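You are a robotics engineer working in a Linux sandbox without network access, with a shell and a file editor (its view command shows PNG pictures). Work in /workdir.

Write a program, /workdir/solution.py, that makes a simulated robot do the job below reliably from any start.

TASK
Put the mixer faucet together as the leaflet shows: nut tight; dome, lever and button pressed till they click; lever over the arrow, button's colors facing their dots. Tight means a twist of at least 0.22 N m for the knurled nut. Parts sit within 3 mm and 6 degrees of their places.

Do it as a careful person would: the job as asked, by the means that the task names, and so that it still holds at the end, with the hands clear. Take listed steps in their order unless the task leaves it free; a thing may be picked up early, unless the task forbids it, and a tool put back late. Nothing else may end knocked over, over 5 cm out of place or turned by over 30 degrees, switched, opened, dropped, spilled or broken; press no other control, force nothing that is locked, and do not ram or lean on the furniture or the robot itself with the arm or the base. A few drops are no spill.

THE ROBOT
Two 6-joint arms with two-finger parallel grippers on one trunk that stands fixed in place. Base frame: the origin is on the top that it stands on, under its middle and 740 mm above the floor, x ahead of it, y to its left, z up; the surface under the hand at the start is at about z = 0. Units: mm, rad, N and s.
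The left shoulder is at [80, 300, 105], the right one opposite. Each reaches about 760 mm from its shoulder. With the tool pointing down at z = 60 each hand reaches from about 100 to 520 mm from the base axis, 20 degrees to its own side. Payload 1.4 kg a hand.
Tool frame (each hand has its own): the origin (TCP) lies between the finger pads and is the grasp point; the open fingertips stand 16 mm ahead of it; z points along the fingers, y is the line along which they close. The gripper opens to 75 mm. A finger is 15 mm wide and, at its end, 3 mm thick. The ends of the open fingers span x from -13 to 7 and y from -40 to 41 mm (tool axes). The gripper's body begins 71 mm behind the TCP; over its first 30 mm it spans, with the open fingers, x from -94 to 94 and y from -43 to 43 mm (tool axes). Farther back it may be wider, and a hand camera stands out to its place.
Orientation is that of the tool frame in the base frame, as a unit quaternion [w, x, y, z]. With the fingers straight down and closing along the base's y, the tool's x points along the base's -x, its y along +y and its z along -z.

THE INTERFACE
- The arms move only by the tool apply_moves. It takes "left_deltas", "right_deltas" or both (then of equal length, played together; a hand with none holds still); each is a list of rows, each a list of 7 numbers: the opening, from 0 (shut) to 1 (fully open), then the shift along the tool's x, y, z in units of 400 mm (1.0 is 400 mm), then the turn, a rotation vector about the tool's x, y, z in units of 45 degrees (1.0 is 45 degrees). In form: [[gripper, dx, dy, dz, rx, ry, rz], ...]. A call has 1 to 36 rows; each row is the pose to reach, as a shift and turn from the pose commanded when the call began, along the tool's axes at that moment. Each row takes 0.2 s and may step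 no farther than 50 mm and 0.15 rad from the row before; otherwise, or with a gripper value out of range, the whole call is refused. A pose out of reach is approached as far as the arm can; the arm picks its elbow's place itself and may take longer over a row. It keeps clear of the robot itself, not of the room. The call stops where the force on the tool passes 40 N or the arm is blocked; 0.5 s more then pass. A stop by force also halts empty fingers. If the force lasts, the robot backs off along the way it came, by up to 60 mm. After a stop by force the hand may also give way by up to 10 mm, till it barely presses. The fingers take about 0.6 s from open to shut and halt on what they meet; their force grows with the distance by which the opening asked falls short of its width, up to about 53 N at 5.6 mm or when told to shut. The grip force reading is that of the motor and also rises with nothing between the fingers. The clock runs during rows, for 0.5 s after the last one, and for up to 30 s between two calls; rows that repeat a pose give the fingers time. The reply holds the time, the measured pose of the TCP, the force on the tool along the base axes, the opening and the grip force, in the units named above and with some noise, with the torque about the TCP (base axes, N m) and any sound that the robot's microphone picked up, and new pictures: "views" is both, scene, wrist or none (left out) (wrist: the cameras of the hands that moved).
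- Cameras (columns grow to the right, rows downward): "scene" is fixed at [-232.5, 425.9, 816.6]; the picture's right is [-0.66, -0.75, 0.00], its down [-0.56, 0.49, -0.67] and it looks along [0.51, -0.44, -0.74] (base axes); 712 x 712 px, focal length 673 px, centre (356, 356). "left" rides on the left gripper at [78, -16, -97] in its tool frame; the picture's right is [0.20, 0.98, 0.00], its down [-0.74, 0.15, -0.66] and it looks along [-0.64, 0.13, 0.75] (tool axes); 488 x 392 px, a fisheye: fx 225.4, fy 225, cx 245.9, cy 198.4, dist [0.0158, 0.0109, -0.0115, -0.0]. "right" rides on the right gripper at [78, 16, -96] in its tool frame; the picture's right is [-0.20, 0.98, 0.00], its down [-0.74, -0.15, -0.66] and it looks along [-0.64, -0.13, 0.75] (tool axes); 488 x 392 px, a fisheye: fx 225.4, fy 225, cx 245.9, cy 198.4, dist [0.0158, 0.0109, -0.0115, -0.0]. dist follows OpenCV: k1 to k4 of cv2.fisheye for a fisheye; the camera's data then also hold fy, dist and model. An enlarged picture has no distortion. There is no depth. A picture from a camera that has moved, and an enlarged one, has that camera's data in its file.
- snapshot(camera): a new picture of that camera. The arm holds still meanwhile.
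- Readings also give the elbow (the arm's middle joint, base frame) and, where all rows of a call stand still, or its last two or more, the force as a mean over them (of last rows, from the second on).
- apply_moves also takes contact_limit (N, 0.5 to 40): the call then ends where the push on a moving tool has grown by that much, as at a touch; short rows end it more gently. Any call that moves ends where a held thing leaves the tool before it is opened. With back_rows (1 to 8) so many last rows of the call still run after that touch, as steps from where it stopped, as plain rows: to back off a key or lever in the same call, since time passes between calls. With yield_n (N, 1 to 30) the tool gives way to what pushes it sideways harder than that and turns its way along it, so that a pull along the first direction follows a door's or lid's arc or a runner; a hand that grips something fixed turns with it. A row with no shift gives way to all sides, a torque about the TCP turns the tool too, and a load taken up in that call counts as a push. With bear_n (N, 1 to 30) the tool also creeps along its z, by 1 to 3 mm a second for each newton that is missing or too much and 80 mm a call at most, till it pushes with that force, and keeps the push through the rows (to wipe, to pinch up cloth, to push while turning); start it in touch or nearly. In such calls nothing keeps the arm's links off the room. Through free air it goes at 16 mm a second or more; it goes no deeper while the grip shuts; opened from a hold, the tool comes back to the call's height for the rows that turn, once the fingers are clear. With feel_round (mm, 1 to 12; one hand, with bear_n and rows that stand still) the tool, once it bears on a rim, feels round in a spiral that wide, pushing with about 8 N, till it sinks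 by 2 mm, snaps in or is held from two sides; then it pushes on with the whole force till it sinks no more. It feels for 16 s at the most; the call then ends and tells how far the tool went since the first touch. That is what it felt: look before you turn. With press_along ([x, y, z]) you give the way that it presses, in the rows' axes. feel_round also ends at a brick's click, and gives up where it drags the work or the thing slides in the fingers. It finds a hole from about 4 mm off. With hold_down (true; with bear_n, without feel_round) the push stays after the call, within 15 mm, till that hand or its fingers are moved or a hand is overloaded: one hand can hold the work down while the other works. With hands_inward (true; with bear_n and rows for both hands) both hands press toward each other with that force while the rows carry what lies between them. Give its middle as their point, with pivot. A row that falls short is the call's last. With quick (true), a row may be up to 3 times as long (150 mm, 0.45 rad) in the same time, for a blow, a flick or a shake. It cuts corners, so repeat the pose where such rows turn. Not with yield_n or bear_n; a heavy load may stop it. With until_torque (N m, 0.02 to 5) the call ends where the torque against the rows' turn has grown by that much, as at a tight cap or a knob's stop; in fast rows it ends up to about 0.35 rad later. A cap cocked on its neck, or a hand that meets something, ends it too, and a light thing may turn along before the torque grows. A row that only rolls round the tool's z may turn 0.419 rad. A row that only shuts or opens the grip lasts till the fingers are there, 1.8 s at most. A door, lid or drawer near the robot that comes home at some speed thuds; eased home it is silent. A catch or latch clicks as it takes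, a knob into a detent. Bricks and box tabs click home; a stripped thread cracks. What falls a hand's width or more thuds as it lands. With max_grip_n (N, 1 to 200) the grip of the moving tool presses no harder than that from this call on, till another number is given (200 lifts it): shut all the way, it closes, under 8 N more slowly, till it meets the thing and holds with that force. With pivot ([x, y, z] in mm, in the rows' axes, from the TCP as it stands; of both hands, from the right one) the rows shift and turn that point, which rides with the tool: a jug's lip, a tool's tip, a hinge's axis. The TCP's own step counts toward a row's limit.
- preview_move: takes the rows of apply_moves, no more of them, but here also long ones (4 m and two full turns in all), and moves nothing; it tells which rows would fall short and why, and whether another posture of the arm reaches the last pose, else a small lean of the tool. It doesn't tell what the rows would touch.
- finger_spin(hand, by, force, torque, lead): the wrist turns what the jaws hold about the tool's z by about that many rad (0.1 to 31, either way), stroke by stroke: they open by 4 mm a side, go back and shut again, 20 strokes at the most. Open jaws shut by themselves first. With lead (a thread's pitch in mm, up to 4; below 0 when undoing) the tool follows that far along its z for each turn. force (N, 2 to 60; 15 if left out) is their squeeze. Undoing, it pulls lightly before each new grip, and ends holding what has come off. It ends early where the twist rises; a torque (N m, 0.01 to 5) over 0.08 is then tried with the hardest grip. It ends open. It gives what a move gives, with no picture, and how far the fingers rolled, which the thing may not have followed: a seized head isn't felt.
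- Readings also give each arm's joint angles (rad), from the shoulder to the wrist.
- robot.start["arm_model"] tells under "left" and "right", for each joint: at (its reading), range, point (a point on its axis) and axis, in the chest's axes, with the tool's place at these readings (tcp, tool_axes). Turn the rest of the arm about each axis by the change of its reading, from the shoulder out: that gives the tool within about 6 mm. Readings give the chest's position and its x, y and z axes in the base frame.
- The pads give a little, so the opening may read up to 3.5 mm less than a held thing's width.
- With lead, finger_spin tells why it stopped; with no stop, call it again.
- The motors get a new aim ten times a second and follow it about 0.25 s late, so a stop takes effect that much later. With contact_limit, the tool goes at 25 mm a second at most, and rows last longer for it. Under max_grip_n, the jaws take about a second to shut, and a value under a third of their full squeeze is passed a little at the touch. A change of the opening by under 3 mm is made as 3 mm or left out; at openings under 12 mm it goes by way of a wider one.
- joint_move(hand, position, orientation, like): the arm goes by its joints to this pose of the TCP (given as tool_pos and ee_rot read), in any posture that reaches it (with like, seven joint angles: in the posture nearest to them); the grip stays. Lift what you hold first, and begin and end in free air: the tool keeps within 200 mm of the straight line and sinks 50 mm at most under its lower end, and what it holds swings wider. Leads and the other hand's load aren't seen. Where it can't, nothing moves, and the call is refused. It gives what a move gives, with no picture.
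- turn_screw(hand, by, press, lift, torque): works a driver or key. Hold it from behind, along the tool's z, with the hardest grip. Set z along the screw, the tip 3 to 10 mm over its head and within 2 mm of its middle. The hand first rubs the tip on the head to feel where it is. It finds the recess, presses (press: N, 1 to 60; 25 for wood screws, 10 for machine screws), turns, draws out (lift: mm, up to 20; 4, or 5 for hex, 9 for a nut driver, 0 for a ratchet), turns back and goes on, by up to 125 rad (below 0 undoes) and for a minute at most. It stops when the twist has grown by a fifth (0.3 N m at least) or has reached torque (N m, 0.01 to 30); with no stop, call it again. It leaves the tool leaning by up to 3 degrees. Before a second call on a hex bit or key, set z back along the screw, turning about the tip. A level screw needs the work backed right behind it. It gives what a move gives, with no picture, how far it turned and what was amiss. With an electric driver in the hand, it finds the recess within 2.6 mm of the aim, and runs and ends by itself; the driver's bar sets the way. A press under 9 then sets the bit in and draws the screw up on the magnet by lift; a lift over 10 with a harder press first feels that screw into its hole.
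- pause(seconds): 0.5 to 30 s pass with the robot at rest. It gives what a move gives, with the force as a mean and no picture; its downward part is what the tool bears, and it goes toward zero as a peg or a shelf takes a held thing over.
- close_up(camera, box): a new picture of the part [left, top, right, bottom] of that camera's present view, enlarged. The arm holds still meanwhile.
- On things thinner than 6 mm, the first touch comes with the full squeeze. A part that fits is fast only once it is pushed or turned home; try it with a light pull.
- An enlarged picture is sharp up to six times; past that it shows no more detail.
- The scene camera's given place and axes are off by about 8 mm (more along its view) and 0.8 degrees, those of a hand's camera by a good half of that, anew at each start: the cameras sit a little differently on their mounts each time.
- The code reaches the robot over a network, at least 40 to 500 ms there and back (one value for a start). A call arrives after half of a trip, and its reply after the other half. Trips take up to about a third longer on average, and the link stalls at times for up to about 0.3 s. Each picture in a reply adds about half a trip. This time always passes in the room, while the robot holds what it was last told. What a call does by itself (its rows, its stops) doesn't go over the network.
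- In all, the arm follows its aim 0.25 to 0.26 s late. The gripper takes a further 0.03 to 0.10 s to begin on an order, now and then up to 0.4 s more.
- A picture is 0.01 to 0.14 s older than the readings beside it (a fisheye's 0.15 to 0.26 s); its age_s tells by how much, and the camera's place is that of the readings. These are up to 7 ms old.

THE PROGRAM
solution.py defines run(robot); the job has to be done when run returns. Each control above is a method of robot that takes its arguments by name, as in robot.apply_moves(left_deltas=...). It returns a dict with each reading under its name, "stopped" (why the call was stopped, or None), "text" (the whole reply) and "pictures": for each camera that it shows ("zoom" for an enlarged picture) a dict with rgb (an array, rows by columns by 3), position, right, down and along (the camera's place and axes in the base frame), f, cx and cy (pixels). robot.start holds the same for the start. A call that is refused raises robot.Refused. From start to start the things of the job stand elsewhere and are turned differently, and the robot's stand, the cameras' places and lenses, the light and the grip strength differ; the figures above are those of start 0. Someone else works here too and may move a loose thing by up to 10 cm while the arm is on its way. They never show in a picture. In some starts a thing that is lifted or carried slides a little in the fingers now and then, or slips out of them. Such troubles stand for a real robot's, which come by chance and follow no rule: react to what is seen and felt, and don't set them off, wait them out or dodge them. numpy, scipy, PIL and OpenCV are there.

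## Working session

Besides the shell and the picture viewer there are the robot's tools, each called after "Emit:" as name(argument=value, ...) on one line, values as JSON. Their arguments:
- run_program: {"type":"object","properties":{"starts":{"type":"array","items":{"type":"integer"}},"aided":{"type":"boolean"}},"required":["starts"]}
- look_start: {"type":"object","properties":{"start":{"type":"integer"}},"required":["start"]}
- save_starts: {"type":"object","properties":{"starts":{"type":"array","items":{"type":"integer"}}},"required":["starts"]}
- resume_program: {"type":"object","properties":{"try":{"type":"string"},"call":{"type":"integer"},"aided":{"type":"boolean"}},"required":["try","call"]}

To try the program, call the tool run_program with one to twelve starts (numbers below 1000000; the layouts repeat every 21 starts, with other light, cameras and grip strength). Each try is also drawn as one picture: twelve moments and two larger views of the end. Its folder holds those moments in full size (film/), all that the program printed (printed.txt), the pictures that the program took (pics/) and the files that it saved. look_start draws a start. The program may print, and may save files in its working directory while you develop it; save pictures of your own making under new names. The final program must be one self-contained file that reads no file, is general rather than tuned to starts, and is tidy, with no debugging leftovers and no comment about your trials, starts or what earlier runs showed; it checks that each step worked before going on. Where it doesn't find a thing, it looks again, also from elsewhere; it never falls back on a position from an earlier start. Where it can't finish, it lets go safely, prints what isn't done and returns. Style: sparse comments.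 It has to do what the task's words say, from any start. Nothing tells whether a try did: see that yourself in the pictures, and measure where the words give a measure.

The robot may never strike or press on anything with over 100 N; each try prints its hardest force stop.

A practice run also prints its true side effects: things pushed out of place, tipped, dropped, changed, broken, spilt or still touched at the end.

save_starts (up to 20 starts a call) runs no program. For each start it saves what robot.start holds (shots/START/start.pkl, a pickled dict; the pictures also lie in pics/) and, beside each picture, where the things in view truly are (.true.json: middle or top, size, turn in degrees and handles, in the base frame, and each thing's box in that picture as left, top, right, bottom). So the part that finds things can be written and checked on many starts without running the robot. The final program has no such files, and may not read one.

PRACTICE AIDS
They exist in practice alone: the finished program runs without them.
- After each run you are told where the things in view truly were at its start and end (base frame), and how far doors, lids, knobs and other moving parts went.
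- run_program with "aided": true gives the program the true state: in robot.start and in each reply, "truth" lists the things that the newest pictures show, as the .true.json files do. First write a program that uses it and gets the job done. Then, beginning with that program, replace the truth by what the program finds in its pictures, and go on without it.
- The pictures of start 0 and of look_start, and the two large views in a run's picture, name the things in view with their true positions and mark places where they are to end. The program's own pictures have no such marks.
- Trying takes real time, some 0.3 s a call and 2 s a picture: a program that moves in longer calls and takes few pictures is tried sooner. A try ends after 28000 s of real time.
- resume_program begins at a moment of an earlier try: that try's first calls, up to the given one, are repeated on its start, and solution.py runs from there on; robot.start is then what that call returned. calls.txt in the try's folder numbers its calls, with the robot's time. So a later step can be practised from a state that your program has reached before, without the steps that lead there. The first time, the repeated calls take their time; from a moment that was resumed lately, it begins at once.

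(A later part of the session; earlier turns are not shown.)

View /workdir/runs/002_start0/pics/001_zoom.png

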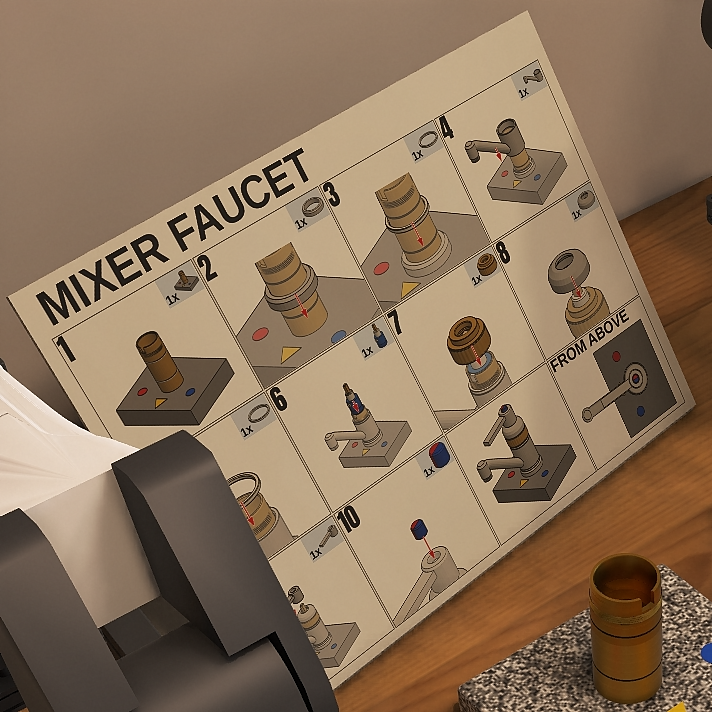

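View /workdir/runs/002_start0/pics/005_zoom.png

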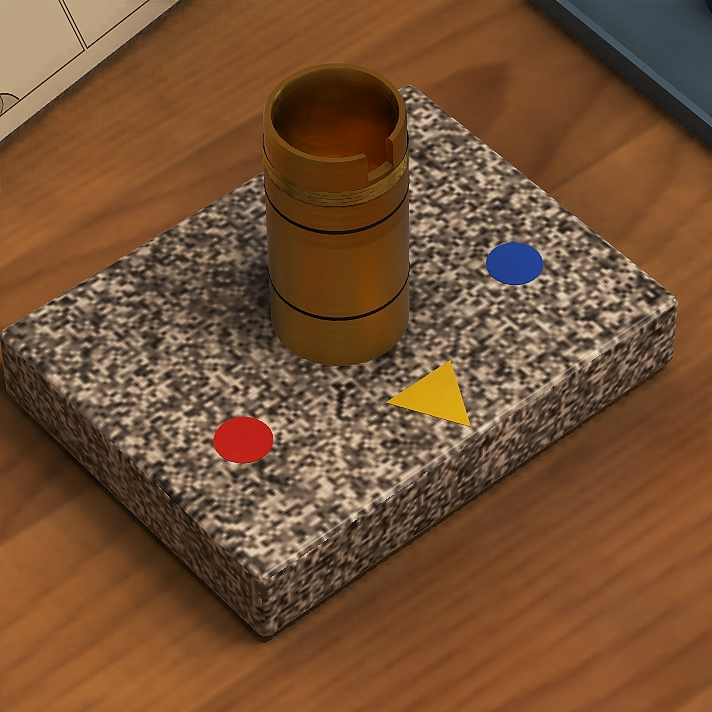

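View /workdir/runs/002_start0/pics/006_zoom.png

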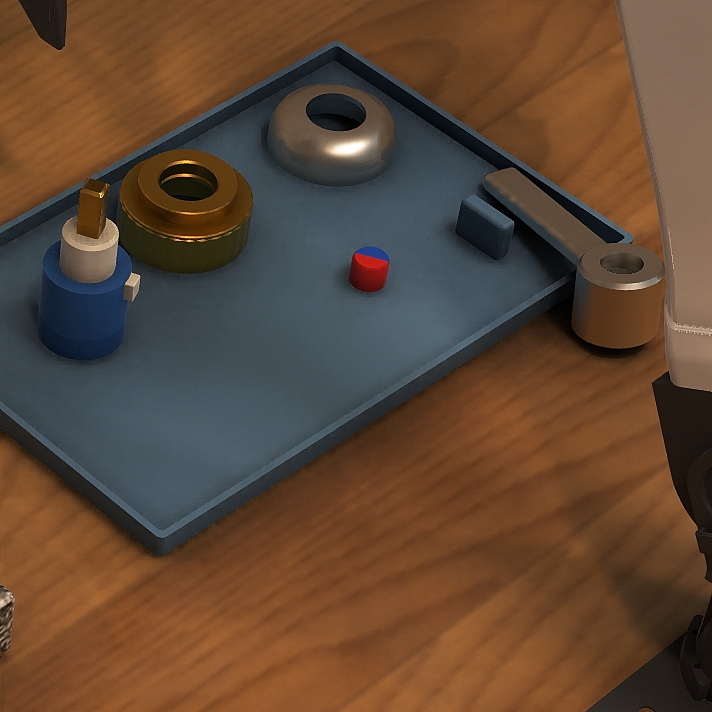

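View /workdir/runs/002_start0/pics/007_zoom.png

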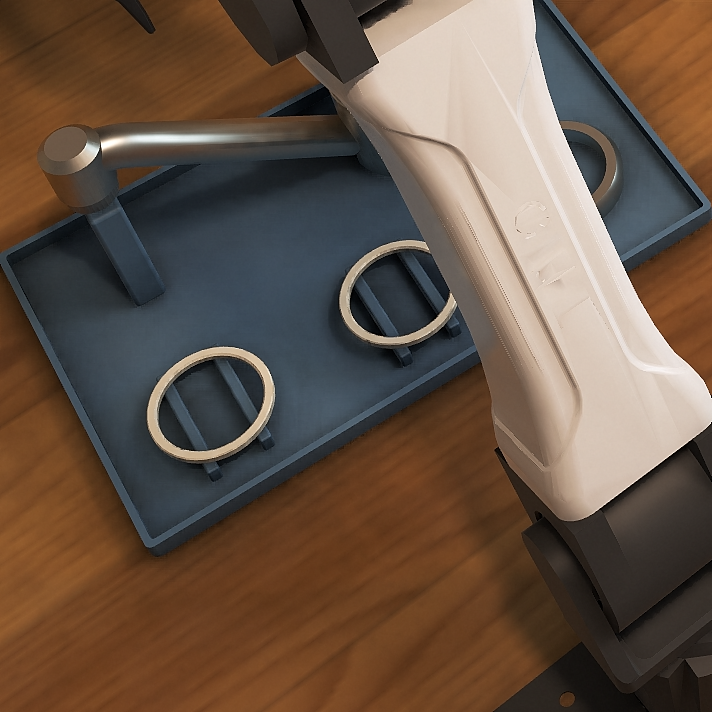

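```bash
cd /workdir; cat > survey.py <<'EOF'
import json, pickle, numpy as np
from PIL import Image
for s in range(20):
    t=json.load(open(f'shots/{s}/pics/000_scene.true.json'))['things']
    d=pickle.load(open(f'shots/{s}/start.pkl','rb'))
    print('---',s, d['left_tool_pos'], d['right_tool_pos'], d['chest position'], d['pictures']['scene']['position'], d['pictures']['scene']['f'])
    for x in t: print('   ',x['name'],x['centre'],x['size'],x['yaw'],x['tilt'],x['foot_top_z'])
for k in range(0,20,4):
    im=Image.new('RGB',(1424,1424))
    for i in range(4):
        d=pickle.load(open(f'shots/{k+i}/start.pkl','rb'))
        im.paste(Image.fromarray(d['pictures']['scene']['rgb']),((i%2)*712,(i//2)*712))
    im.save(f'pics/sheet{k}.png')
EOF
python3 survey.py
```

```text
--- 0 [396.2, 295.5, 120.9] [399.0, -295.0, 124.3] [0.1, 0.0, 105.1] [-232.5  425.9  816.6] 673.1
    foot ring [277.0, 218.0, 10.0] [56.0, 56.0, 11.0] -98.0 0 [4.0, 15.0]
    glide ring [275.0, 394.0, 15.0] [50.0, 50.0, 4.0] -94.0 0 [13.0, 17.0]
    glide ring [269.0, 307.0, 15.0] [50.0, 50.0, 4.0] -94.0 0 [13.0, 17.0]
    swivel spout [354.0, 316.0, 57.0] [51.0, 170.0, 106.0] 176.0 0 [4.0, 110.0]
    valve cartridge [352.0, -236.0, 42.0] [35.0, 39.0, 76.0] -66.0 0 [4.0, 80.0]
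    knurled nut [370.0, -310.0, 18.0] [52.0, 52.0, 27.0] -92.0 0 [4.0, 31.0]
    dome cover [367.0, -398.0, 13.0] [52.0, 52.0, 18.0] -92.0 0 [4.0, 22.0]
    faucet lever [253.0, -414.0, 11.0] [34.0, 109.0, 30.0] 70.0 11 [-15.0, 36.0]
    hot and cold button [299.0, -345.0, 11.0] [15.0, 15.0, 13.0] -63.0 0 [4.0, 17.0]
    parts tray [311.0, 304.0, 37.0] [270.0, 170.0, 74.0] -94.0 0 [0.0, 74.0]
    parts tray [328.0, -309.0, 11.0] [270.0, 170.0, 23.0] -92.0 0 [0.0, 23.0]
    faucet block [315.0, -13.0, 61.0] [170.0, 130.0, 121.0] -90.0 0 [0.0, 121.0]
    leaflet [572.0, -23.0, 133.0] [420.0, 193.0, 265.0] -80.0 0 [0.0, 265.0]
--- 1 [397.6, 295.4, 117.9] [398.7, -295.3, 124.2] [-0.2, 0.0, 105.0] [ -92.  -483.9 1324.3] 941.8
    foot ring [276.0, 94.0, 10.0] [56.0, 56.0, 11.0] -89.0 0 [4.0, 15.0]
    glide ring [273.0, 270.0, 15.0] [50.0, 50.0, 4.0] -89.0 0 [13.0, 17.0]
    glide ring [275.0, 182.0, 15.0] [50.0, 50.0, 4.0] -89.0 0 [13.0, 17.0]
    swivel spout [359.0, 200.0, 57.0] [51.0, 170.0, 106.0] -179.0 0 [4.0, 110.0]
    valve cartridge [332.0, -302.0, 42.0] [35.0, 39.0, 76.0] 35.0 0 [4.0, 80.0]
    knurled nut [375.0, -382.0, 18.0] [52.0, 52.0, 27.0] -65.0 0 [4.0, 31.0]
    dome cover [362.0, -486.0, 13.0] [52.0, 52.0, 18.0] -90.0 0 [4.0, 22.0]
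    faucet lever [243.0, -450.0, 17.0] [34.0, 109.0, 30.0] 55.0 2 [0.0, 34.0]
    hot and cold button [247.0, -522.0, 11.0] [15.0, 15.0, 13.0] 51.0 0 [4.0, 17.0]
    parts tray [317.0, 183.0, 37.0] [270.0, 170.0, 74.0] -89.0 0 [0.0, 74.0]
    parts tray [320.0, -398.0, 11.0] [270.0, 170.0, 23.0] -90.0 0 [0.0, 23.0]
    leaflet [572.0, -195.0, 133.0] [420.0, 193.0, 265.0] -85.0 0 [0.0, 265.0]
    faucet block [315.0, -113.0, 61.0] [170.0, 130.0, 121.0] -90.0 0 [0.0, 121.0]
--- 2 [395.2, 295.6, 124.3] [161.0, -541.5, 124.0] [0.0, -0.1, 105.1] [-383.4  641.4 1018.7] 978.1
    foot ring [294.0, 77.0, 10.0] [56.0, 56.0, 11.0] -88.0 0 [4.0, 15.0]
    glide ring [288.0, 253.0, 15.0] [50.0, 50.0, 4.0] -88.0 0 [13.0, 17.0]
    glide ring [157.0, 306.0, 2.0] [50.0, 50.0, 4.0] -25.0 0 [0.0, 4.0]
    swivel spout [385.0, 150.0, 32.0] [51.0, 170.0, 106.0] -81.0 30 [-58.0, 121.0]
    valve cartridge [339.0, -323.0, 42.0] [35.0, 39.0, 76.0] 143.0 0 [4.0, 80.0]
    knurled nut [357.0, -435.0, 18.0] [52.0, 52.0, 27.0] -92.0 0 [4.0, 31.0]
    dome cover [354.0, -523.0, 13.0] [52.0, 52.0, 18.0] -92.0 0 [4.0, 22.0]
    faucet lever [258.0, -447.0, 16.0] [34.0, 109.0, 30.0] -23.0 8 [-7.0, 38.0]
    hot and cold button [191.0, -450.0, 7.0] [15.0, 15.0, 13.0] 81.0 0 [0.0, 13.0]
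    parts tray [333.0, 167.0, 37.0] [270.0, 170.0, 74.0] -88.0 0 [0.0, 74.0]
    parts tray [315.0, -434.0, 11.0] [270.0, 170.0, 23.0] -92.0 0 [0.0, 23.0]
    faucet block [315.0, -163.0, 61.0] [170.0, 130.0, 121.0] -90.0 0 [0.0, 121.0]
--- 3 [396.8, 295.4, 125.2] [173.4, -537.8, 126.1] [0.4, 0.1, 105.1] [-221.4  697.8 1131.1] 940.6
    foot ring [247.0, 360.0, 6.0] [56.0, 56.0, 11.0] -166.0 0 [0.0, 11.0]
    glide ring [261.0, 237.0, 15.0] [50.0, 50.0, 4.0] -94.0 0 [13.0, 17.0]
    glide ring [254.0, 149.0, 15.0] [50.0, 50.0, 4.0] -94.0 0 [13.0, 17.0]
    swivel spout [374.0, 232.0, 31.0] [51.0, 170.0, 106.0] 155.0 32 [-60.0, 121.0]
    valve cartridge [321.0, -295.0, 42.0] [35.0, 39.0, 76.0] 83.0 0 [4.0, 80.0]
    knurled nut [339.0, -394.0, 18.0] [52.0, 52.0, 27.0] -177.0 0 [4.0, 31.0]
    dome cover [373.0, -489.0, 13.0] [52.0, 52.0, 18.0] -123.0 0 [4.0, 22.0]
    faucet lever [278.0, -451.0, 19.0] [34.0, 109.0, 30.0] 0.0 0 [4.0, 34.0]
    hot and cold button [226.0, -447.0, 7.0] [15.0, 15.0, 13.0] 46.0 0 [0.0, 13.0]
    parts tray [296.0, 146.0, 37.0] [270.0, 170.0, 74.0] -94.0 0 [0.0, 74.0]
    parts tray [320.0, -398.0, 11.0] [270.0, 170.0, 23.0] -90.0 0 [0.0, 23.0]
    leaflet [560.0, -61.0, 133.0] [420.0, 193.0, 265.0] -89.0 0 [0.0, 265.0]
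    faucet block [315.0, -113.0, 61.0] [170.0, 130.0, 121.0] -90.0 0 [0.0, 121.0]
--- 4 [398.4, 295.7, 120.8] [396.2, -296.0, 124.5] [0.1, -0.1, 105.0] [-219.  -323.8  904. ] 972.0
    foot ring [177.0, 396.0, 6.0] [56.0, 56.0, 11.0] 97.0 0 [0.0, 11.0]
    glide ring [294.0, 435.0, 15.0] [50.0, 50.0, 4.0] -92.0 0 [13.0, 17.0]
    glide ring [292.0, 347.0, 15.0] [50.0, 50.0, 4.0] -92.0 0 [13.0, 17.0]
    swivel spout [376.0, 360.0, 57.0] [51.0, 170.0, 106.0] 178.0 0 [4.0, 110.0]
    valve cartridge [333.0, -116.0, 42.0] [35.0, 39.0, 76.0] -146.0 0 [4.0, 80.0]
    knurled nut [363.0, -198.0, 18.0] [52.0, 52.0, 27.0] -87.0 0 [4.0, 31.0]
    dome cover [368.0, -286.0, 13.0] [52.0, 52.0, 18.0] -87.0 0 [4.0, 22.0]
    faucet lever [235.0, -137.0, 12.0] [34.0, 109.0, 30.0] -125.0 17 [-18.0, 42.0]
    hot and cold button [111.0, -180.0, 7.0] [15.0, 15.0, 13.0] 58.0 0 [0.0, 13.0]
    parts tray [334.0, 346.0, 37.0] [270.0, 170.0, 74.0] -92.0 0 [0.0, 74.0]
    parts tray [321.0, -201.0, 11.0] [270.0, 170.0, 23.0] -87.0 0 [0.0, 23.0]
    leaflet [542.0, 150.0, 133.0] [420.0, 193.0, 265.0] -90.0 0 [0.0, 265.0]
    faucet block [315.0, 87.0, 61.0] [170.0, 130.0, 121.0] -90.0 0 [0.0, 121.0]
--- 5 [396.8, 295.0, 127.3] [397.1, -294.9, 124.3] [-0.1, -0.1, 105.1] [-372.   745.8 1010.6] 978.1
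    glide ring [294.0, 380.0, 15.0] [50.0, 50.0, 4.0] -90.0 0 [13.0, 17.0]
    glide ring [293.0, 292.0, 15.0] [50.0, 50.0, 4.0] -90.0 0 [13.0, 17.0]
    swivel spout [377.0, 307.0, 57.0] [51.0, 170.0, 106.0] 180.0 0 [4.0, 110.0]
    valve cartridge [302.0, -189.0, 42.0] [35.0, 39.0, 76.0] 145.0 0 [4.0, 80.0]
    knurled nut [357.0, -277.0, 18.0] [52.0, 52.0, 27.0] -162.0 0 [4.0, 31.0]
    dome cover [376.0, -400.0, 13.0] [52.0, 52.0, 18.0] 89.0 0 [4.0, 22.0]
    faucet lever [273.0, -371.0, 15.0] [34.0, 109.0, 30.0] -70.0 10 [-9.0, 39.0]
    hot and cold button [173.0, -227.0, 7.0] [15.0, 15.0, 13.0] -64.0 0 [0.0, 13.0]
    parts tray [335.0, 292.0, 37.0] [270.0, 170.0, 74.0] -90.0 0 [0.0, 74.0]
    parts tray [320.0, -298.0, 11.0] [270.0, 170.0, 23.0] -90.0 0 [0.0, 23.0]
    leaflet [556.0, -89.0, 133.0] [420.0, 193.0, 265.0] -79.0 0 [0.0, 265.0]
    faucet block [315.0, -13.0, 61.0] [170.0, 130.0, 121.0] -90.0 0 [0.0, 121.0]
--- 6 [397.8, 295.6, 106.9] [160.5, -540.7, 124.5] [0.1, -0.2, 105.0] [-452.1 1049.2 1304.6] 978.1
    foot ring [121.0, 91.0, 6.0] [56.0, 56.0, 11.0] 37.0 0 [0.0, 11.0]
    glide ring [293.0, 283.0, 15.0] [50.0, 50.0, 4.0] -90.0 0 [13.0, 17.0]
    glide ring [293.0, 195.0, 15.0] [50.0, 50.0, 4.0] -90.0 0 [13.0, 17.0]
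    swivel spout [441.0, 289.0, 27.0] [51.0, 170.0, 106.0] 123.0 80 [-29.0, 83.0]
    valve cartridge [316.0, -322.0, 42.0] [35.0, 39.0, 76.0] 164.0 0 [4.0, 80.0]
    knurled nut [374.0, -400.0, 18.0] [52.0, 52.0, 27.0] -87.0 0 [4.0, 31.0]
    dome cover [379.0, -488.0, 13.0] [52.0, 52.0, 18.0] -87.0 0 [4.0, 22.0]
    faucet lever [246.0, -481.0, 17.0] [34.0, 109.0, 30.0] 76.0 2 [0.0, 34.0]
    hot and cold button [195.0, -383.0, 7.0] [15.0, 15.0, 13.0] 147.0 0 [0.0, 13.0]
    parts tray [335.0, 196.0, 37.0] [270.0, 170.0, 74.0] -90.0 0 [0.0, 74.0]
    parts tray [332.0, -402.0, 11.0] [270.0, 170.0, 23.0] -87.0 0 [0.0, 23.0]
    leaflet [559.0, -48.0, 133.0] [420.0, 193.0, 265.0] -91.0 0 [0.0, 265.0]
    faucet block [315.0, -113.0, 61.0] [170.0, 130.0, 121.0] -90.0 0 [0.0, 121.0]
--- 7 [396.2, 295.8, 120.2] [159.9, -539.7, 124.4] [-0.1, -0.2, 104.8] [-669.5  796.1 1281.4] 978.1
    foot ring [170.0, 84.0, 6.0] [56.0, 56.0, 11.0] 100.0 0 [0.0, 11.0]
    glide ring [278.0, 260.0, 15.0] [50.0, 50.0, 4.0] -90.0 0 [13.0, 17.0]
    glide ring [278.0, 172.0, 15.0] [50.0, 50.0, 4.0] -90.0 0 [13.0, 17.0]
    swivel spout [397.0, 244.0, 30.0] [51.0, 170.0, 106.0] -40.0 29 [-58.0, 118.0]
    valve cartridge [321.0, -299.0, 42.0] [35.0, 39.0, 76.0] 70.0 0 [4.0, 80.0]
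    knurled nut [346.0, -383.0, 18.0] [52.0, 52.0, 27.0] -92.0 0 [4.0, 31.0]
    dome cover [342.0, -470.0, 13.0] [52.0, 52.0, 18.0] -92.0 0 [4.0, 22.0]
    faucet lever [223.0, -414.0, 11.0] [34.0, 109.0, 30.0] 59.0 11 [-15.0, 36.0]
    hot and cold button [237.0, -489.0, 11.0] [15.0, 15.0, 13.0] -110.0 0 [4.0, 17.0]
    parts tray [320.0, 172.0, 37.0] [270.0, 170.0, 74.0] -90.0 0 [0.0, 74.0]
    parts tray [304.0, -381.0, 11.0] [270.0, 170.0, 23.0] -92.0 0 [0.0, 23.0]
    faucet block [315.0, -113.0, 61.0] [170.0, 130.0, 121.0] -90.0 0 [0.0, 121.0]
--- 8 [396.5, 295.1, 129.3] [398.7, -295.5, 127.4] [-0.1, 0.0, 105.0] [-735.  1672.5 1421.3] 978.1
    foot ring [148.0, 479.0, 6.0] [56.0, 56.0, 11.0] -2.0 0 [0.0, 11.0]
    glide ring [297.0, 483.0, 15.0] [50.0, 50.0, 4.0] -94.0 0 [13.0, 17.0]
    glide ring [291.0, 396.0, 15.0] [50.0, 50.0, 4.0] -94.0 0 [13.0, 17.0]
    swivel spout [376.0, 405.0, 57.0] [51.0, 170.0, 106.0] 176.0 0 [4.0, 110.0]
    valve cartridge [338.0, -151.0, 42.0] [35.0, 39.0, 76.0] -52.0 0 [4.0, 80.0]
    knurled nut [369.0, -216.0, 18.0] [52.0, 52.0, 27.0] -88.0 0 [4.0, 31.0]
    dome cover [386.0, -318.0, 13.0] [52.0, 52.0, 18.0] 34.0 0 [4.0, 22.0]
    faucet lever [286.0, -271.0, 19.0] [34.0, 109.0, 30.0] 2.0 0 [4.0, 34.0]
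    hot and cold button [255.0, -160.0, 11.0] [15.0, 15.0, 13.0] 66.0 0 [4.0, 17.0]
    parts tray [327.0, -217.0, 11.0] [270.0, 170.0, 23.0] -88.0 0 [0.0, 23.0]
    parts tray [333.0, 393.0, 37.0] [270.0, 170.0, 74.0] -94.0 0 [0.0, 74.0]
    faucet block [315.0, 87.0, 61.0] [170.0, 130.0, 121.0] -90.0 0 [0.0, 121.0]
    leaflet [553.0, 40.0, 133.0] [420.0, 193.0, 265.0] -93.0 0 [0.0, 265.0]
    parts tray [430.0, 410.0, -208.0] [280.0, 340.0, 34.0] -90.0 0 [-225.0, -191.0]
--- 9 [397.0, 295.0, 123.3] [180.1, -534.6, 124.4] [0.1, 0.1, 105.2] [-209.9  285.8  947.5] 723.1
    foot ring [225.0, 356.0, 6.0] [56.0, 56.0, 11.0] 55.0 0 [0.0, 11.0]
    glide ring [278.0, 260.0, 15.0] [50.0, 50.0, 4.0] -90.0 0 [13.0, 17.0]
    glide ring [278.0, 172.0, 15.0] [50.0, 50.0, 4.0] -90.0 0 [13.0, 17.0]
    swivel spout [364.0, 84.0, 31.0] [51.0, 170.0, 106.0] 1.0 32 [-60.0, 121.0]
    valve cartridge [337.0, -322.0, 42.0] [35.0, 39.0, 76.0] -162.0 0 [4.0, 80.0]
    knurled nut [362.0, -398.0, 18.0] [52.0, 52.0, 27.0] -90.0 0 [4.0, 31.0]
    dome cover [362.0, -486.0, 13.0] [52.0, 52.0, 18.0] -90.0 0 [4.0, 22.0]
    faucet lever [278.0, -451.0, 19.0] [34.0, 109.0, 30.0] 0.0 0 [4.0, 34.0]
    hot and cold button [198.0, -374.0, 7.0] [15.0, 15.0, 13.0] -87.0 0 [0.0, 13.0]
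    parts tray [320.0, 172.0, 37.0] [270.0, 170.0, 74.0] -90.0 0 [0.0, 74.0]
    parts tray [320.0, -398.0, 11.0] [270.0, 170.0, 23.0] -90.0 0 [0.0, 23.0]
    faucet block [315.0, -113.0, 61.0] [170.0, 130.0, 121.0] -90.0 0 [0.0, 121.0]
--- 10 [397.6, 295.1, 115.6] [397.0, -296.0, 124.0] [0.1, 0.1, 105.0] [-258.9  520.1  684.4] 709.5
    foot ring [137.0, 199.0, 6.0] [56.0, 56.0, 11.0] -52.0 0 [0.0, 11.0]
    glide ring [278.0, 260.0, 15.0] [50.0, 50.0, 4.0] -90.0 0 [13.0, 17.0]
    glide ring [278.0, 172.0, 15.0] [50.0, 50.0, 4.0] -90.0 0 [13.0, 17.0]
    swivel spout [341.0, 52.0, 31.0] [51.0, 170.0, 106.0] 65.0 32 [-60.0, 121.0]
    valve cartridge [372.0, -313.0, 42.0] [35.0, 39.0, 76.0] -94.0 0 [4.0, 80.0]
    knurled nut [319.0, -377.0, 18.0] [52.0, 52.0, 27.0] -87.0 0 [4.0, 31.0]
    dome cover [322.0, -472.0, 13.0] [52.0, 52.0, 18.0] -48.0 0 [4.0, 22.0]
    faucet lever [229.0, -450.0, 12.0] [34.0, 109.0, 30.0] 23.0 7 [-9.0, 34.0]
    hot and cold button [296.0, -300.0, 11.0] [15.0, 15.0, 13.0] 4.0 0 [4.0, 17.0]
    parts tray [320.0, 172.0, 37.0] [270.0, 170.0, 74.0] -90.0 0 [0.0, 74.0]
    parts tray [325.0, -398.0, 11.0] [270.0, 170.0, 23.0] -94.0 0 [0.0, 23.0]
    leaflet [561.0, -179.0, 133.0] [420.0, 193.0, 265.0] -93.0 0 [0.0, 265.0]
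    faucet block [315.0, -113.0, 61.0] [170.0, 130.0, 121.0] -90.0 0 [0.0, 121.0]
--- 11 [396.4, 295.4, 127.2] [160.7, -541.3, 124.4] [0.2, -0.1, 105.0] [ -634.7 -1015.3  1406. ] 978.1
    foot ring [191.0, 238.0, 6.0] [56.0, 56.0, 11.0] 64.0 0 [0.0, 11.0]
    glide ring [282.0, 185.0, 15.0] [50.0, 50.0, 4.0] -89.0 0 [13.0, 17.0]
    glide ring [283.0, 97.0, 15.0] [50.0, 50.0, 4.0] -89.0 0 [13.0, 17.0]
    swivel spout [367.0, 114.0, 57.0] [51.0, 170.0, 106.0] -179.0 0 [4.0, 110.0]
    valve cartridge [337.0, -415.0, 42.0] [35.0, 39.0, 76.0] -2.0 0 [4.0, 80.0]
    knurled nut [374.0, -499.0, 18.0] [52.0, 52.0, 27.0] -94.0 0 [4.0, 31.0]
    dome cover [369.0, -587.0, 13.0] [52.0, 52.0, 18.0] -94.0 0 [4.0, 22.0]
    faucet lever [176.0, -557.0, 9.0] [34.0, 109.0, 30.0] 7.0 14 [-18.0, 37.0]
    hot and cold button [227.0, -431.0, 7.0] [15.0, 15.0, 13.0] 62.0 0 [0.0, 13.0]
    parts tray [332.0, -496.0, 11.0] [270.0, 170.0, 23.0] -94.0 0 [0.0, 23.0]
    parts tray [325.0, 98.0, 37.0] [270.0, 170.0, 74.0] -89.0 0 [0.0, 74.0]
    leaflet [563.0, -55.0, 133.0] [420.0, 193.0, 265.0] -95.0 0 [0.0, 265.0]
    faucet block [315.0, -163.0, 61.0] [170.0, 130.0, 121.0] -90.0 0 [0.0, 121.0]
--- 12 [397.2, 295.5, 123.8] [160.7, -541.5, 124.7] [0.1, -0.1, 105.0] [-214.3  502.1  742.1] 898.6
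    foot ring [161.0, 97.0, 6.0] [56.0, 56.0, 11.0] -28.0 0 [0.0, 11.0]
    glide ring [297.0, 250.0, 15.0] [50.0, 50.0, 4.0] -92.0 0 [13.0, 17.0]
    glide ring [294.0, 162.0, 15.0] [50.0, 50.0, 4.0] -92.0 0 [13.0, 17.0]
    swivel spout [378.0, 174.0, 57.0] [51.0, 170.0, 106.0] 178.0 0 [4.0, 110.0]
    valve cartridge [339.0, -364.0, 42.0] [35.0, 39.0, 76.0] 170.0 0 [4.0, 80.0]
    knurled nut [377.0, -432.0, 18.0] [52.0, 52.0, 27.0] -78.0 0 [4.0, 31.0]
    dome cover [395.0, -518.0, 13.0] [52.0, 52.0, 18.0] -78.0 0 [4.0, 22.0]
    faucet lever [263.0, -518.0, 12.0] [34.0, 109.0, 30.0] -33.0 17 [-18.0, 42.0]
    hot and cold button [260.0, -434.0, 11.0] [15.0, 15.0, 13.0] -92.0 0 [4.0, 17.0]
    parts tray [336.0, 161.0, 37.0] [270.0, 170.0, 74.0] -92.0 0 [0.0, 74.0]
    parts tray [336.0, -441.0, 11.0] [270.0, 170.0, 23.0] -78.0 0 [0.0, 23.0]
    faucet block [315.0, -113.0, 61.0] [170.0, 130.0, 121.0] -90.0 0 [0.0, 121.0]
    leaflet [571.0, -118.0, 133.0] [420.0, 193.0, 265.0] -92.0 0 [0.0, 265.0]
--- 13 [398.3, 295.0, 111.1] [159.7, -539.5, 124.2] [0.0, -0.1, 105.0] [-578.9  742.3 1402.3] 978.1
    foot ring [113.0, 76.0, 6.0] [56.0, 56.0, 11.0] 39.0 0 [0.0, 11.0]
    glide ring [297.0, 252.0, 15.0] [50.0, 50.0, 4.0] -93.0 0 [13.0, 17.0]
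    glide ring [292.0, 164.0, 15.0] [50.0, 50.0, 4.0] -93.0 0 [13.0, 17.0]
    swivel spout [377.0, 175.0, 57.0] [51.0, 170.0, 106.0] 177.0 0 [4.0, 110.0]
    valve cartridge [310.0, -313.0, 42.0] [35.0, 39.0, 76.0] -41.0 0 [4.0, 80.0]
    knurled nut [351.0, -396.0, 18.0] [52.0, 52.0, 27.0] -90.0 0 [4.0, 31.0]
    dome cover [351.0, -484.0, 13.0] [52.0, 52.0, 18.0] -90.0 0 [4.0, 22.0]
    faucet lever [252.0, -381.0, 14.0] [34.0, 109.0, 30.0] -106.0 12 [-11.0, 40.0]
    hot and cold button [238.0, -455.0, 11.0] [15.0, 15.0, 13.0] -22.0 0 [4.0, 17.0]
    parts tray [334.0, 162.0, 37.0] [270.0, 170.0, 74.0] -93.0 0 [0.0, 74.0]
    parts tray [309.0, -396.0, 11.0] [270.0, 170.0, 23.0] -90.0 0 [0.0, 23.0]
    faucet block [315.0, -113.0, 61.0] [170.0, 130.0, 121.0] -90.0 0 [0.0, 121.0]
    leaflet [570.0, -98.0, 133.0] [420.0, 193.0, 265.0] -86.0 0 [0.0, 265.0]
--- 14 [241.8, 493.0, 115.1] [399.0, -295.3, 124.5] [-0.1, -0.1, 105.0] [-235.1  567.2  862.4] 694.5
    foot ring [206.0, 394.0, 6.0] [56.0, 56.0, 11.0] 20.0 0 [0.0, 11.0]
    glide ring [259.0, 469.0, 15.0] [50.0, 50.0, 4.0] -73.0 0 [13.0, 17.0]
    glide ring [285.0, 385.0, 15.0] [50.0, 50.0, 4.0] -73.0 0 [13.0, 17.0]
    swivel spout [380.0, 422.0, 32.0] [51.0, 170.0, 106.0] -171.0 31 [-57.0, 121.0]
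    valve cartridge [314.0, -161.0, 42.0] [35.0, 39.0, 76.0] 86.0 0 [4.0, 80.0]
    knurled nut [370.0, -211.0, 18.0] [52.0, 52.0, 27.0] -93.0 0 [4.0, 31.0]
    dome cover [370.0, -315.0, 13.0] [52.0, 52.0, 18.0] 45.0 0 [4.0, 22.0]
    faucet lever [122.0, -91.0, 9.0] [34.0, 109.0, 30.0] -140.0 14 [-18.0, 37.0]
    hot and cold button [142.0, -178.0, 7.0] [15.0, 15.0, 13.0] 3.0 0 [0.0, 13.0]
    parts tray [325.0, 398.0, 37.0] [270.0, 170.0, 74.0] -73.0 0 [0.0, 74.0]
    parts tray [328.0, -208.0, 11.0] [270.0, 170.0, 23.0] -93.0 0 [0.0, 23.0]
    faucet block [315.0, 87.0, 61.0] [170.0, 130.0, 121.0] -90.0 0 [0.0, 121.0]
    leaflet [573.0, 119.0, 133.0] [420.0, 193.0, 265.0] -86.0 0 [0.0, 265.0]
--- 15 [396.1, 295.8, 121.1] [396.9, -296.0, 124.5] [-0.0, 0.1, 104.9] [-262.1 -925.1  387.9] 768.5
    foot ring [188.0, 240.0, 6.0] [56.0, 56.0, 11.0] 170.0 0 [0.0, 11.0]
    glide ring [298.0, 236.0, 15.0] [50.0, 50.0, 4.0] -95.0 0 [13.0, 17.0]
    glide ring [291.0, 148.0, 15.0] [50.0, 50.0, 4.0] -95.0 0 [13.0, 17.0]
    swivel spout [376.0, 157.0, 57.0] [51.0, 170.0, 106.0] 175.0 0 [4.0, 110.0]
    valve cartridge [326.0, -342.0, 42.0] [35.0, 39.0, 76.0] 6.0 0 [4.0, 80.0]
    knurled nut [376.0, -432.0, 18.0] [52.0, 52.0, 27.0] -82.0 0 [4.0, 31.0]
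    dome cover [396.0, -520.0, 13.0] [52.0, 52.0, 18.0] -78.0 0 [4.0, 22.0]
    faucet lever [300.0, -496.0, 19.0] [34.0, 109.0, 30.0] 8.0 0 [4.0, 34.0]
    hot and cold button [198.0, -347.0, 7.0] [15.0, 15.0, 13.0] 16.0 0 [0.0, 13.0]
    parts tray [333.0, 145.0, 37.0] [270.0, 170.0, 74.0] -95.0 0 [0.0, 74.0]
    parts tray [334.0, -438.0, 11.0] [270.0, 170.0, 23.0] -82.0 0 [0.0, 23.0]
    faucet block [315.0, -113.0, 61.0] [170.0, 130.0, 121.0] -90.0 0 [0.0, 121.0]
    leaflet [572.0, -120.0, 133.0] [420.0, 193.0, 265.0] -91.0 0 [0.0, 265.0]
--- 16 [397.3, 295.4, 130.3] [395.3, -295.3, 131.6] [0.2, -0.0, 105.1] [ -48.1  749.2 1120.9] 978.1
    foot ring [159.0, 147.0, 6.0] [56.0, 56.0, 11.0] 1.0 0 [0.0, 11.0]
    glide ring [222.0, 313.0, 15.0] [50.0, 50.0, 4.0] -87.0 0 [13.0, 17.0]
    glide ring [227.0, 225.0, 15.0] [50.0, 50.0, 4.0] -87.0 0 [13.0, 17.0]
    swivel spout [311.0, 252.0, 57.0] [51.0, 170.0, 106.0] -178.0 0 [4.0, 110.0]
    valve cartridge [301.0, -263.0, 42.0] [35.0, 39.0, 76.0] -12.0 0 [4.0, 80.0]
    knurled nut [306.0, -345.0, 18.0] [52.0, 52.0, 27.0] -95.0 0 [4.0, 31.0]
    dome cover [298.0, -419.0, 13.0] [52.0, 52.0, 18.0] 34.0 0 [4.0, 22.0]
    faucet lever [166.0, -418.0, 17.0] [34.0, 109.0, 30.0] 63.0 2 [0.0, 35.0]
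    hot and cold button [241.0, -315.0, 11.0] [15.0, 15.0, 13.0] -146.0 0 [4.0, 17.0]
    parts tray [269.0, 227.0, 37.0] [270.0, 170.0, 74.0] -87.0 0 [0.0, 74.0]
    parts tray [264.0, -341.0, 11.0] [270.0, 170.0, 23.0] -95.0 0 [0.0, 23.0]
    faucet block [265.0, -63.0, 61.0] [170.0, 130.0, 121.0] -90.0 0 [0.0, 121.0]
    leaflet [500.0, 19.0, 133.0] [420.0, 193.0, 265.0] -98.0 0 [0.0, 265.0]
--- 17 [396.5, 295.9, 128.2] [397.6, -296.2, 124.6] [-0.1, -0.1, 105.1] [-266.6  373.8  841.6] 848.1
    foot ring [131.0, 224.0, 6.0] [56.0, 56.0, 11.0] -1.0 0 [0.0, 11.0]
    glide ring [295.0, 246.0, 15.0] [50.0, 50.0, 4.0] -92.0 0 [13.0, 17.0]
    glide ring [292.0, 158.0, 15.0] [50.0, 50.0, 4.0] -91.0 0 [13.0, 17.0]
    swivel spout [382.0, 103.0, 35.0] [51.0, 170.0, 106.0] 8.0 27 [-51.0, 122.0]
    valve cartridge [331.0, -309.0, 42.0] [35.0, 39.0, 76.0] 99.0 0 [4.0, 80.0]
    knurled nut [376.0, -411.0, 18.0] [52.0, 52.0, 27.0] -92.0 0 [4.0, 31.0]
    dome cover [373.0, -499.0, 13.0] [52.0, 52.0, 18.0] -92.0 0 [4.0, 22.0]
    faucet lever [258.0, -486.0, 15.0] [34.0, 109.0, 30.0] -155.0 10 [-9.0, 39.0]
    hot and cold button [214.0, -352.0, 7.0] [15.0, 15.0, 13.0] 105.0 0 [0.0, 13.0]
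    parts tray [334.0, -410.0, 11.0] [270.0, 170.0, 23.0] -92.0 0 [0.0, 23.0]
    parts tray [334.0, 157.0, 37.0] [270.0, 170.0, 74.0] -92.0 0 [0.0, 74.0]
    leaflet [560.0, -159.0, 133.0] [420.0, 193.0, 265.0] -88.0 0 [0.0, 265.0]
    faucet block [315.0, -113.0, 61.0] [170.0, 130.0, 121.0] -90.0 0 [0.0, 121.0]
--- 18 [396.6, 295.6, 127.8] [397.0, -295.5, 124.3] [0.0, -0.2, 105.0] [-34.3 353.7 919.1] 818.4
    foot ring [184.0, 129.0, 6.0] [56.0, 56.0, 11.0] 57.0 0 [0.0, 11.0]
    glide ring [281.0, 212.0, 15.0] [50.0, 50.0, 4.0] -87.0 0 [13.0, 17.0]
    glide ring [286.0, 124.0, 15.0] [50.0, 50.0, 4.0] -87.0 0 [13.0, 17.0]
    swivel spout [369.0, 145.0, 57.0] [51.0, 170.0, 106.0] -177.0 0 [4.0, 110.0]
    valve cartridge [328.0, -283.0, 42.0] [35.0, 39.0, 76.0] -156.0 0 [4.0, 80.0]
    knurled nut [362.0, -398.0, 18.0] [52.0, 52.0, 27.0] -90.0 0 [4.0, 31.0]
    dome cover [362.0, -486.0, 13.0] [52.0, 52.0, 18.0] -90.0 0 [4.0, 22.0]
    faucet lever [212.0, -420.0, 12.0] [34.0, 109.0, 30.0] 96.0 8 [-11.0, 35.0]
    hot and cold button [251.0, -542.0, 7.0] [15.0, 15.0, 13.0] -74.0 0 [0.0, 13.0]
    parts tray [320.0, -398.0, 11.0] [270.0, 170.0, 23.0] -90.0 0 [0.0, 23.0]
    parts tray [327.0, 127.0, 37.0] [270.0, 170.0, 74.0] -87.0 0 [0.0, 74.0]
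    faucet block [315.0, -113.0, 61.0] [170.0, 130.0, 121.0] -90.0 0 [0.0, 121.0]
    leaflet [560.0, -44.0, 133.0] [420.0, 193.0, 265.0] -98.0 0 [0.0, 265.0]
--- 19 [396.8, 295.4, 123.8] [397.3, -295.4, 124.3] [-0.2, 0.0, 105.3] [-160.5 -552.5  921.1] 646.2
    foot ring [147.0, 71.0, 6.0] [56.0, 56.0, 11.0] 91.0 0 [0.0, 11.0]
    glide ring [281.0, 270.0, 15.0] [50.0, 50.0, 4.0] -88.0 0 [13.0, 17.0]
    glide ring [284.0, 182.0, 15.0] [50.0, 50.0, 4.0] -88.0 0 [13.0, 17.0]
    swivel spout [367.0, 200.0, 57.0] [51.0, 170.0, 106.0] -178.0 0 [4.0, 110.0]
    valve cartridge [336.0, -295.0, 42.0] [35.0, 39.0, 76.0] -77.0 0 [4.0, 80.0]
    knurled nut [378.0, -375.0, 18.0] [52.0, 52.0, 27.0] -94.0 0 [4.0, 31.0]
    dome cover [371.0, -463.0, 13.0] [52.0, 52.0, 18.0] -94.0 0 [4.0, 22.0]
    faucet lever [290.0, -452.0, 19.0] [34.0, 109.0, 30.0] 24.0 0 [4.0, 34.0]
    hot and cold button [227.0, -345.0, 7.0] [15.0, 15.0, 13.0] 120.0 0 [0.0, 13.0]
    parts tray [336.0, -372.0, 11.0] [270.0, 170.0, 23.0] -94.0 0 [0.0, 23.0]
    parts tray [326.0, 183.0, 37.0] [270.0, 170.0, 74.0] -88.0 0 [0.0, 74.0]
    faucet block [315.0, -113.0, 61.0] [170.0, 130.0, 121.0] -90.0 0 [0.0, 121.0]
    leaflet [536.0, 9.0, 133.0] [420.0, 193.0, 265.0] -88.0 0 [0.0, 265.0]
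```

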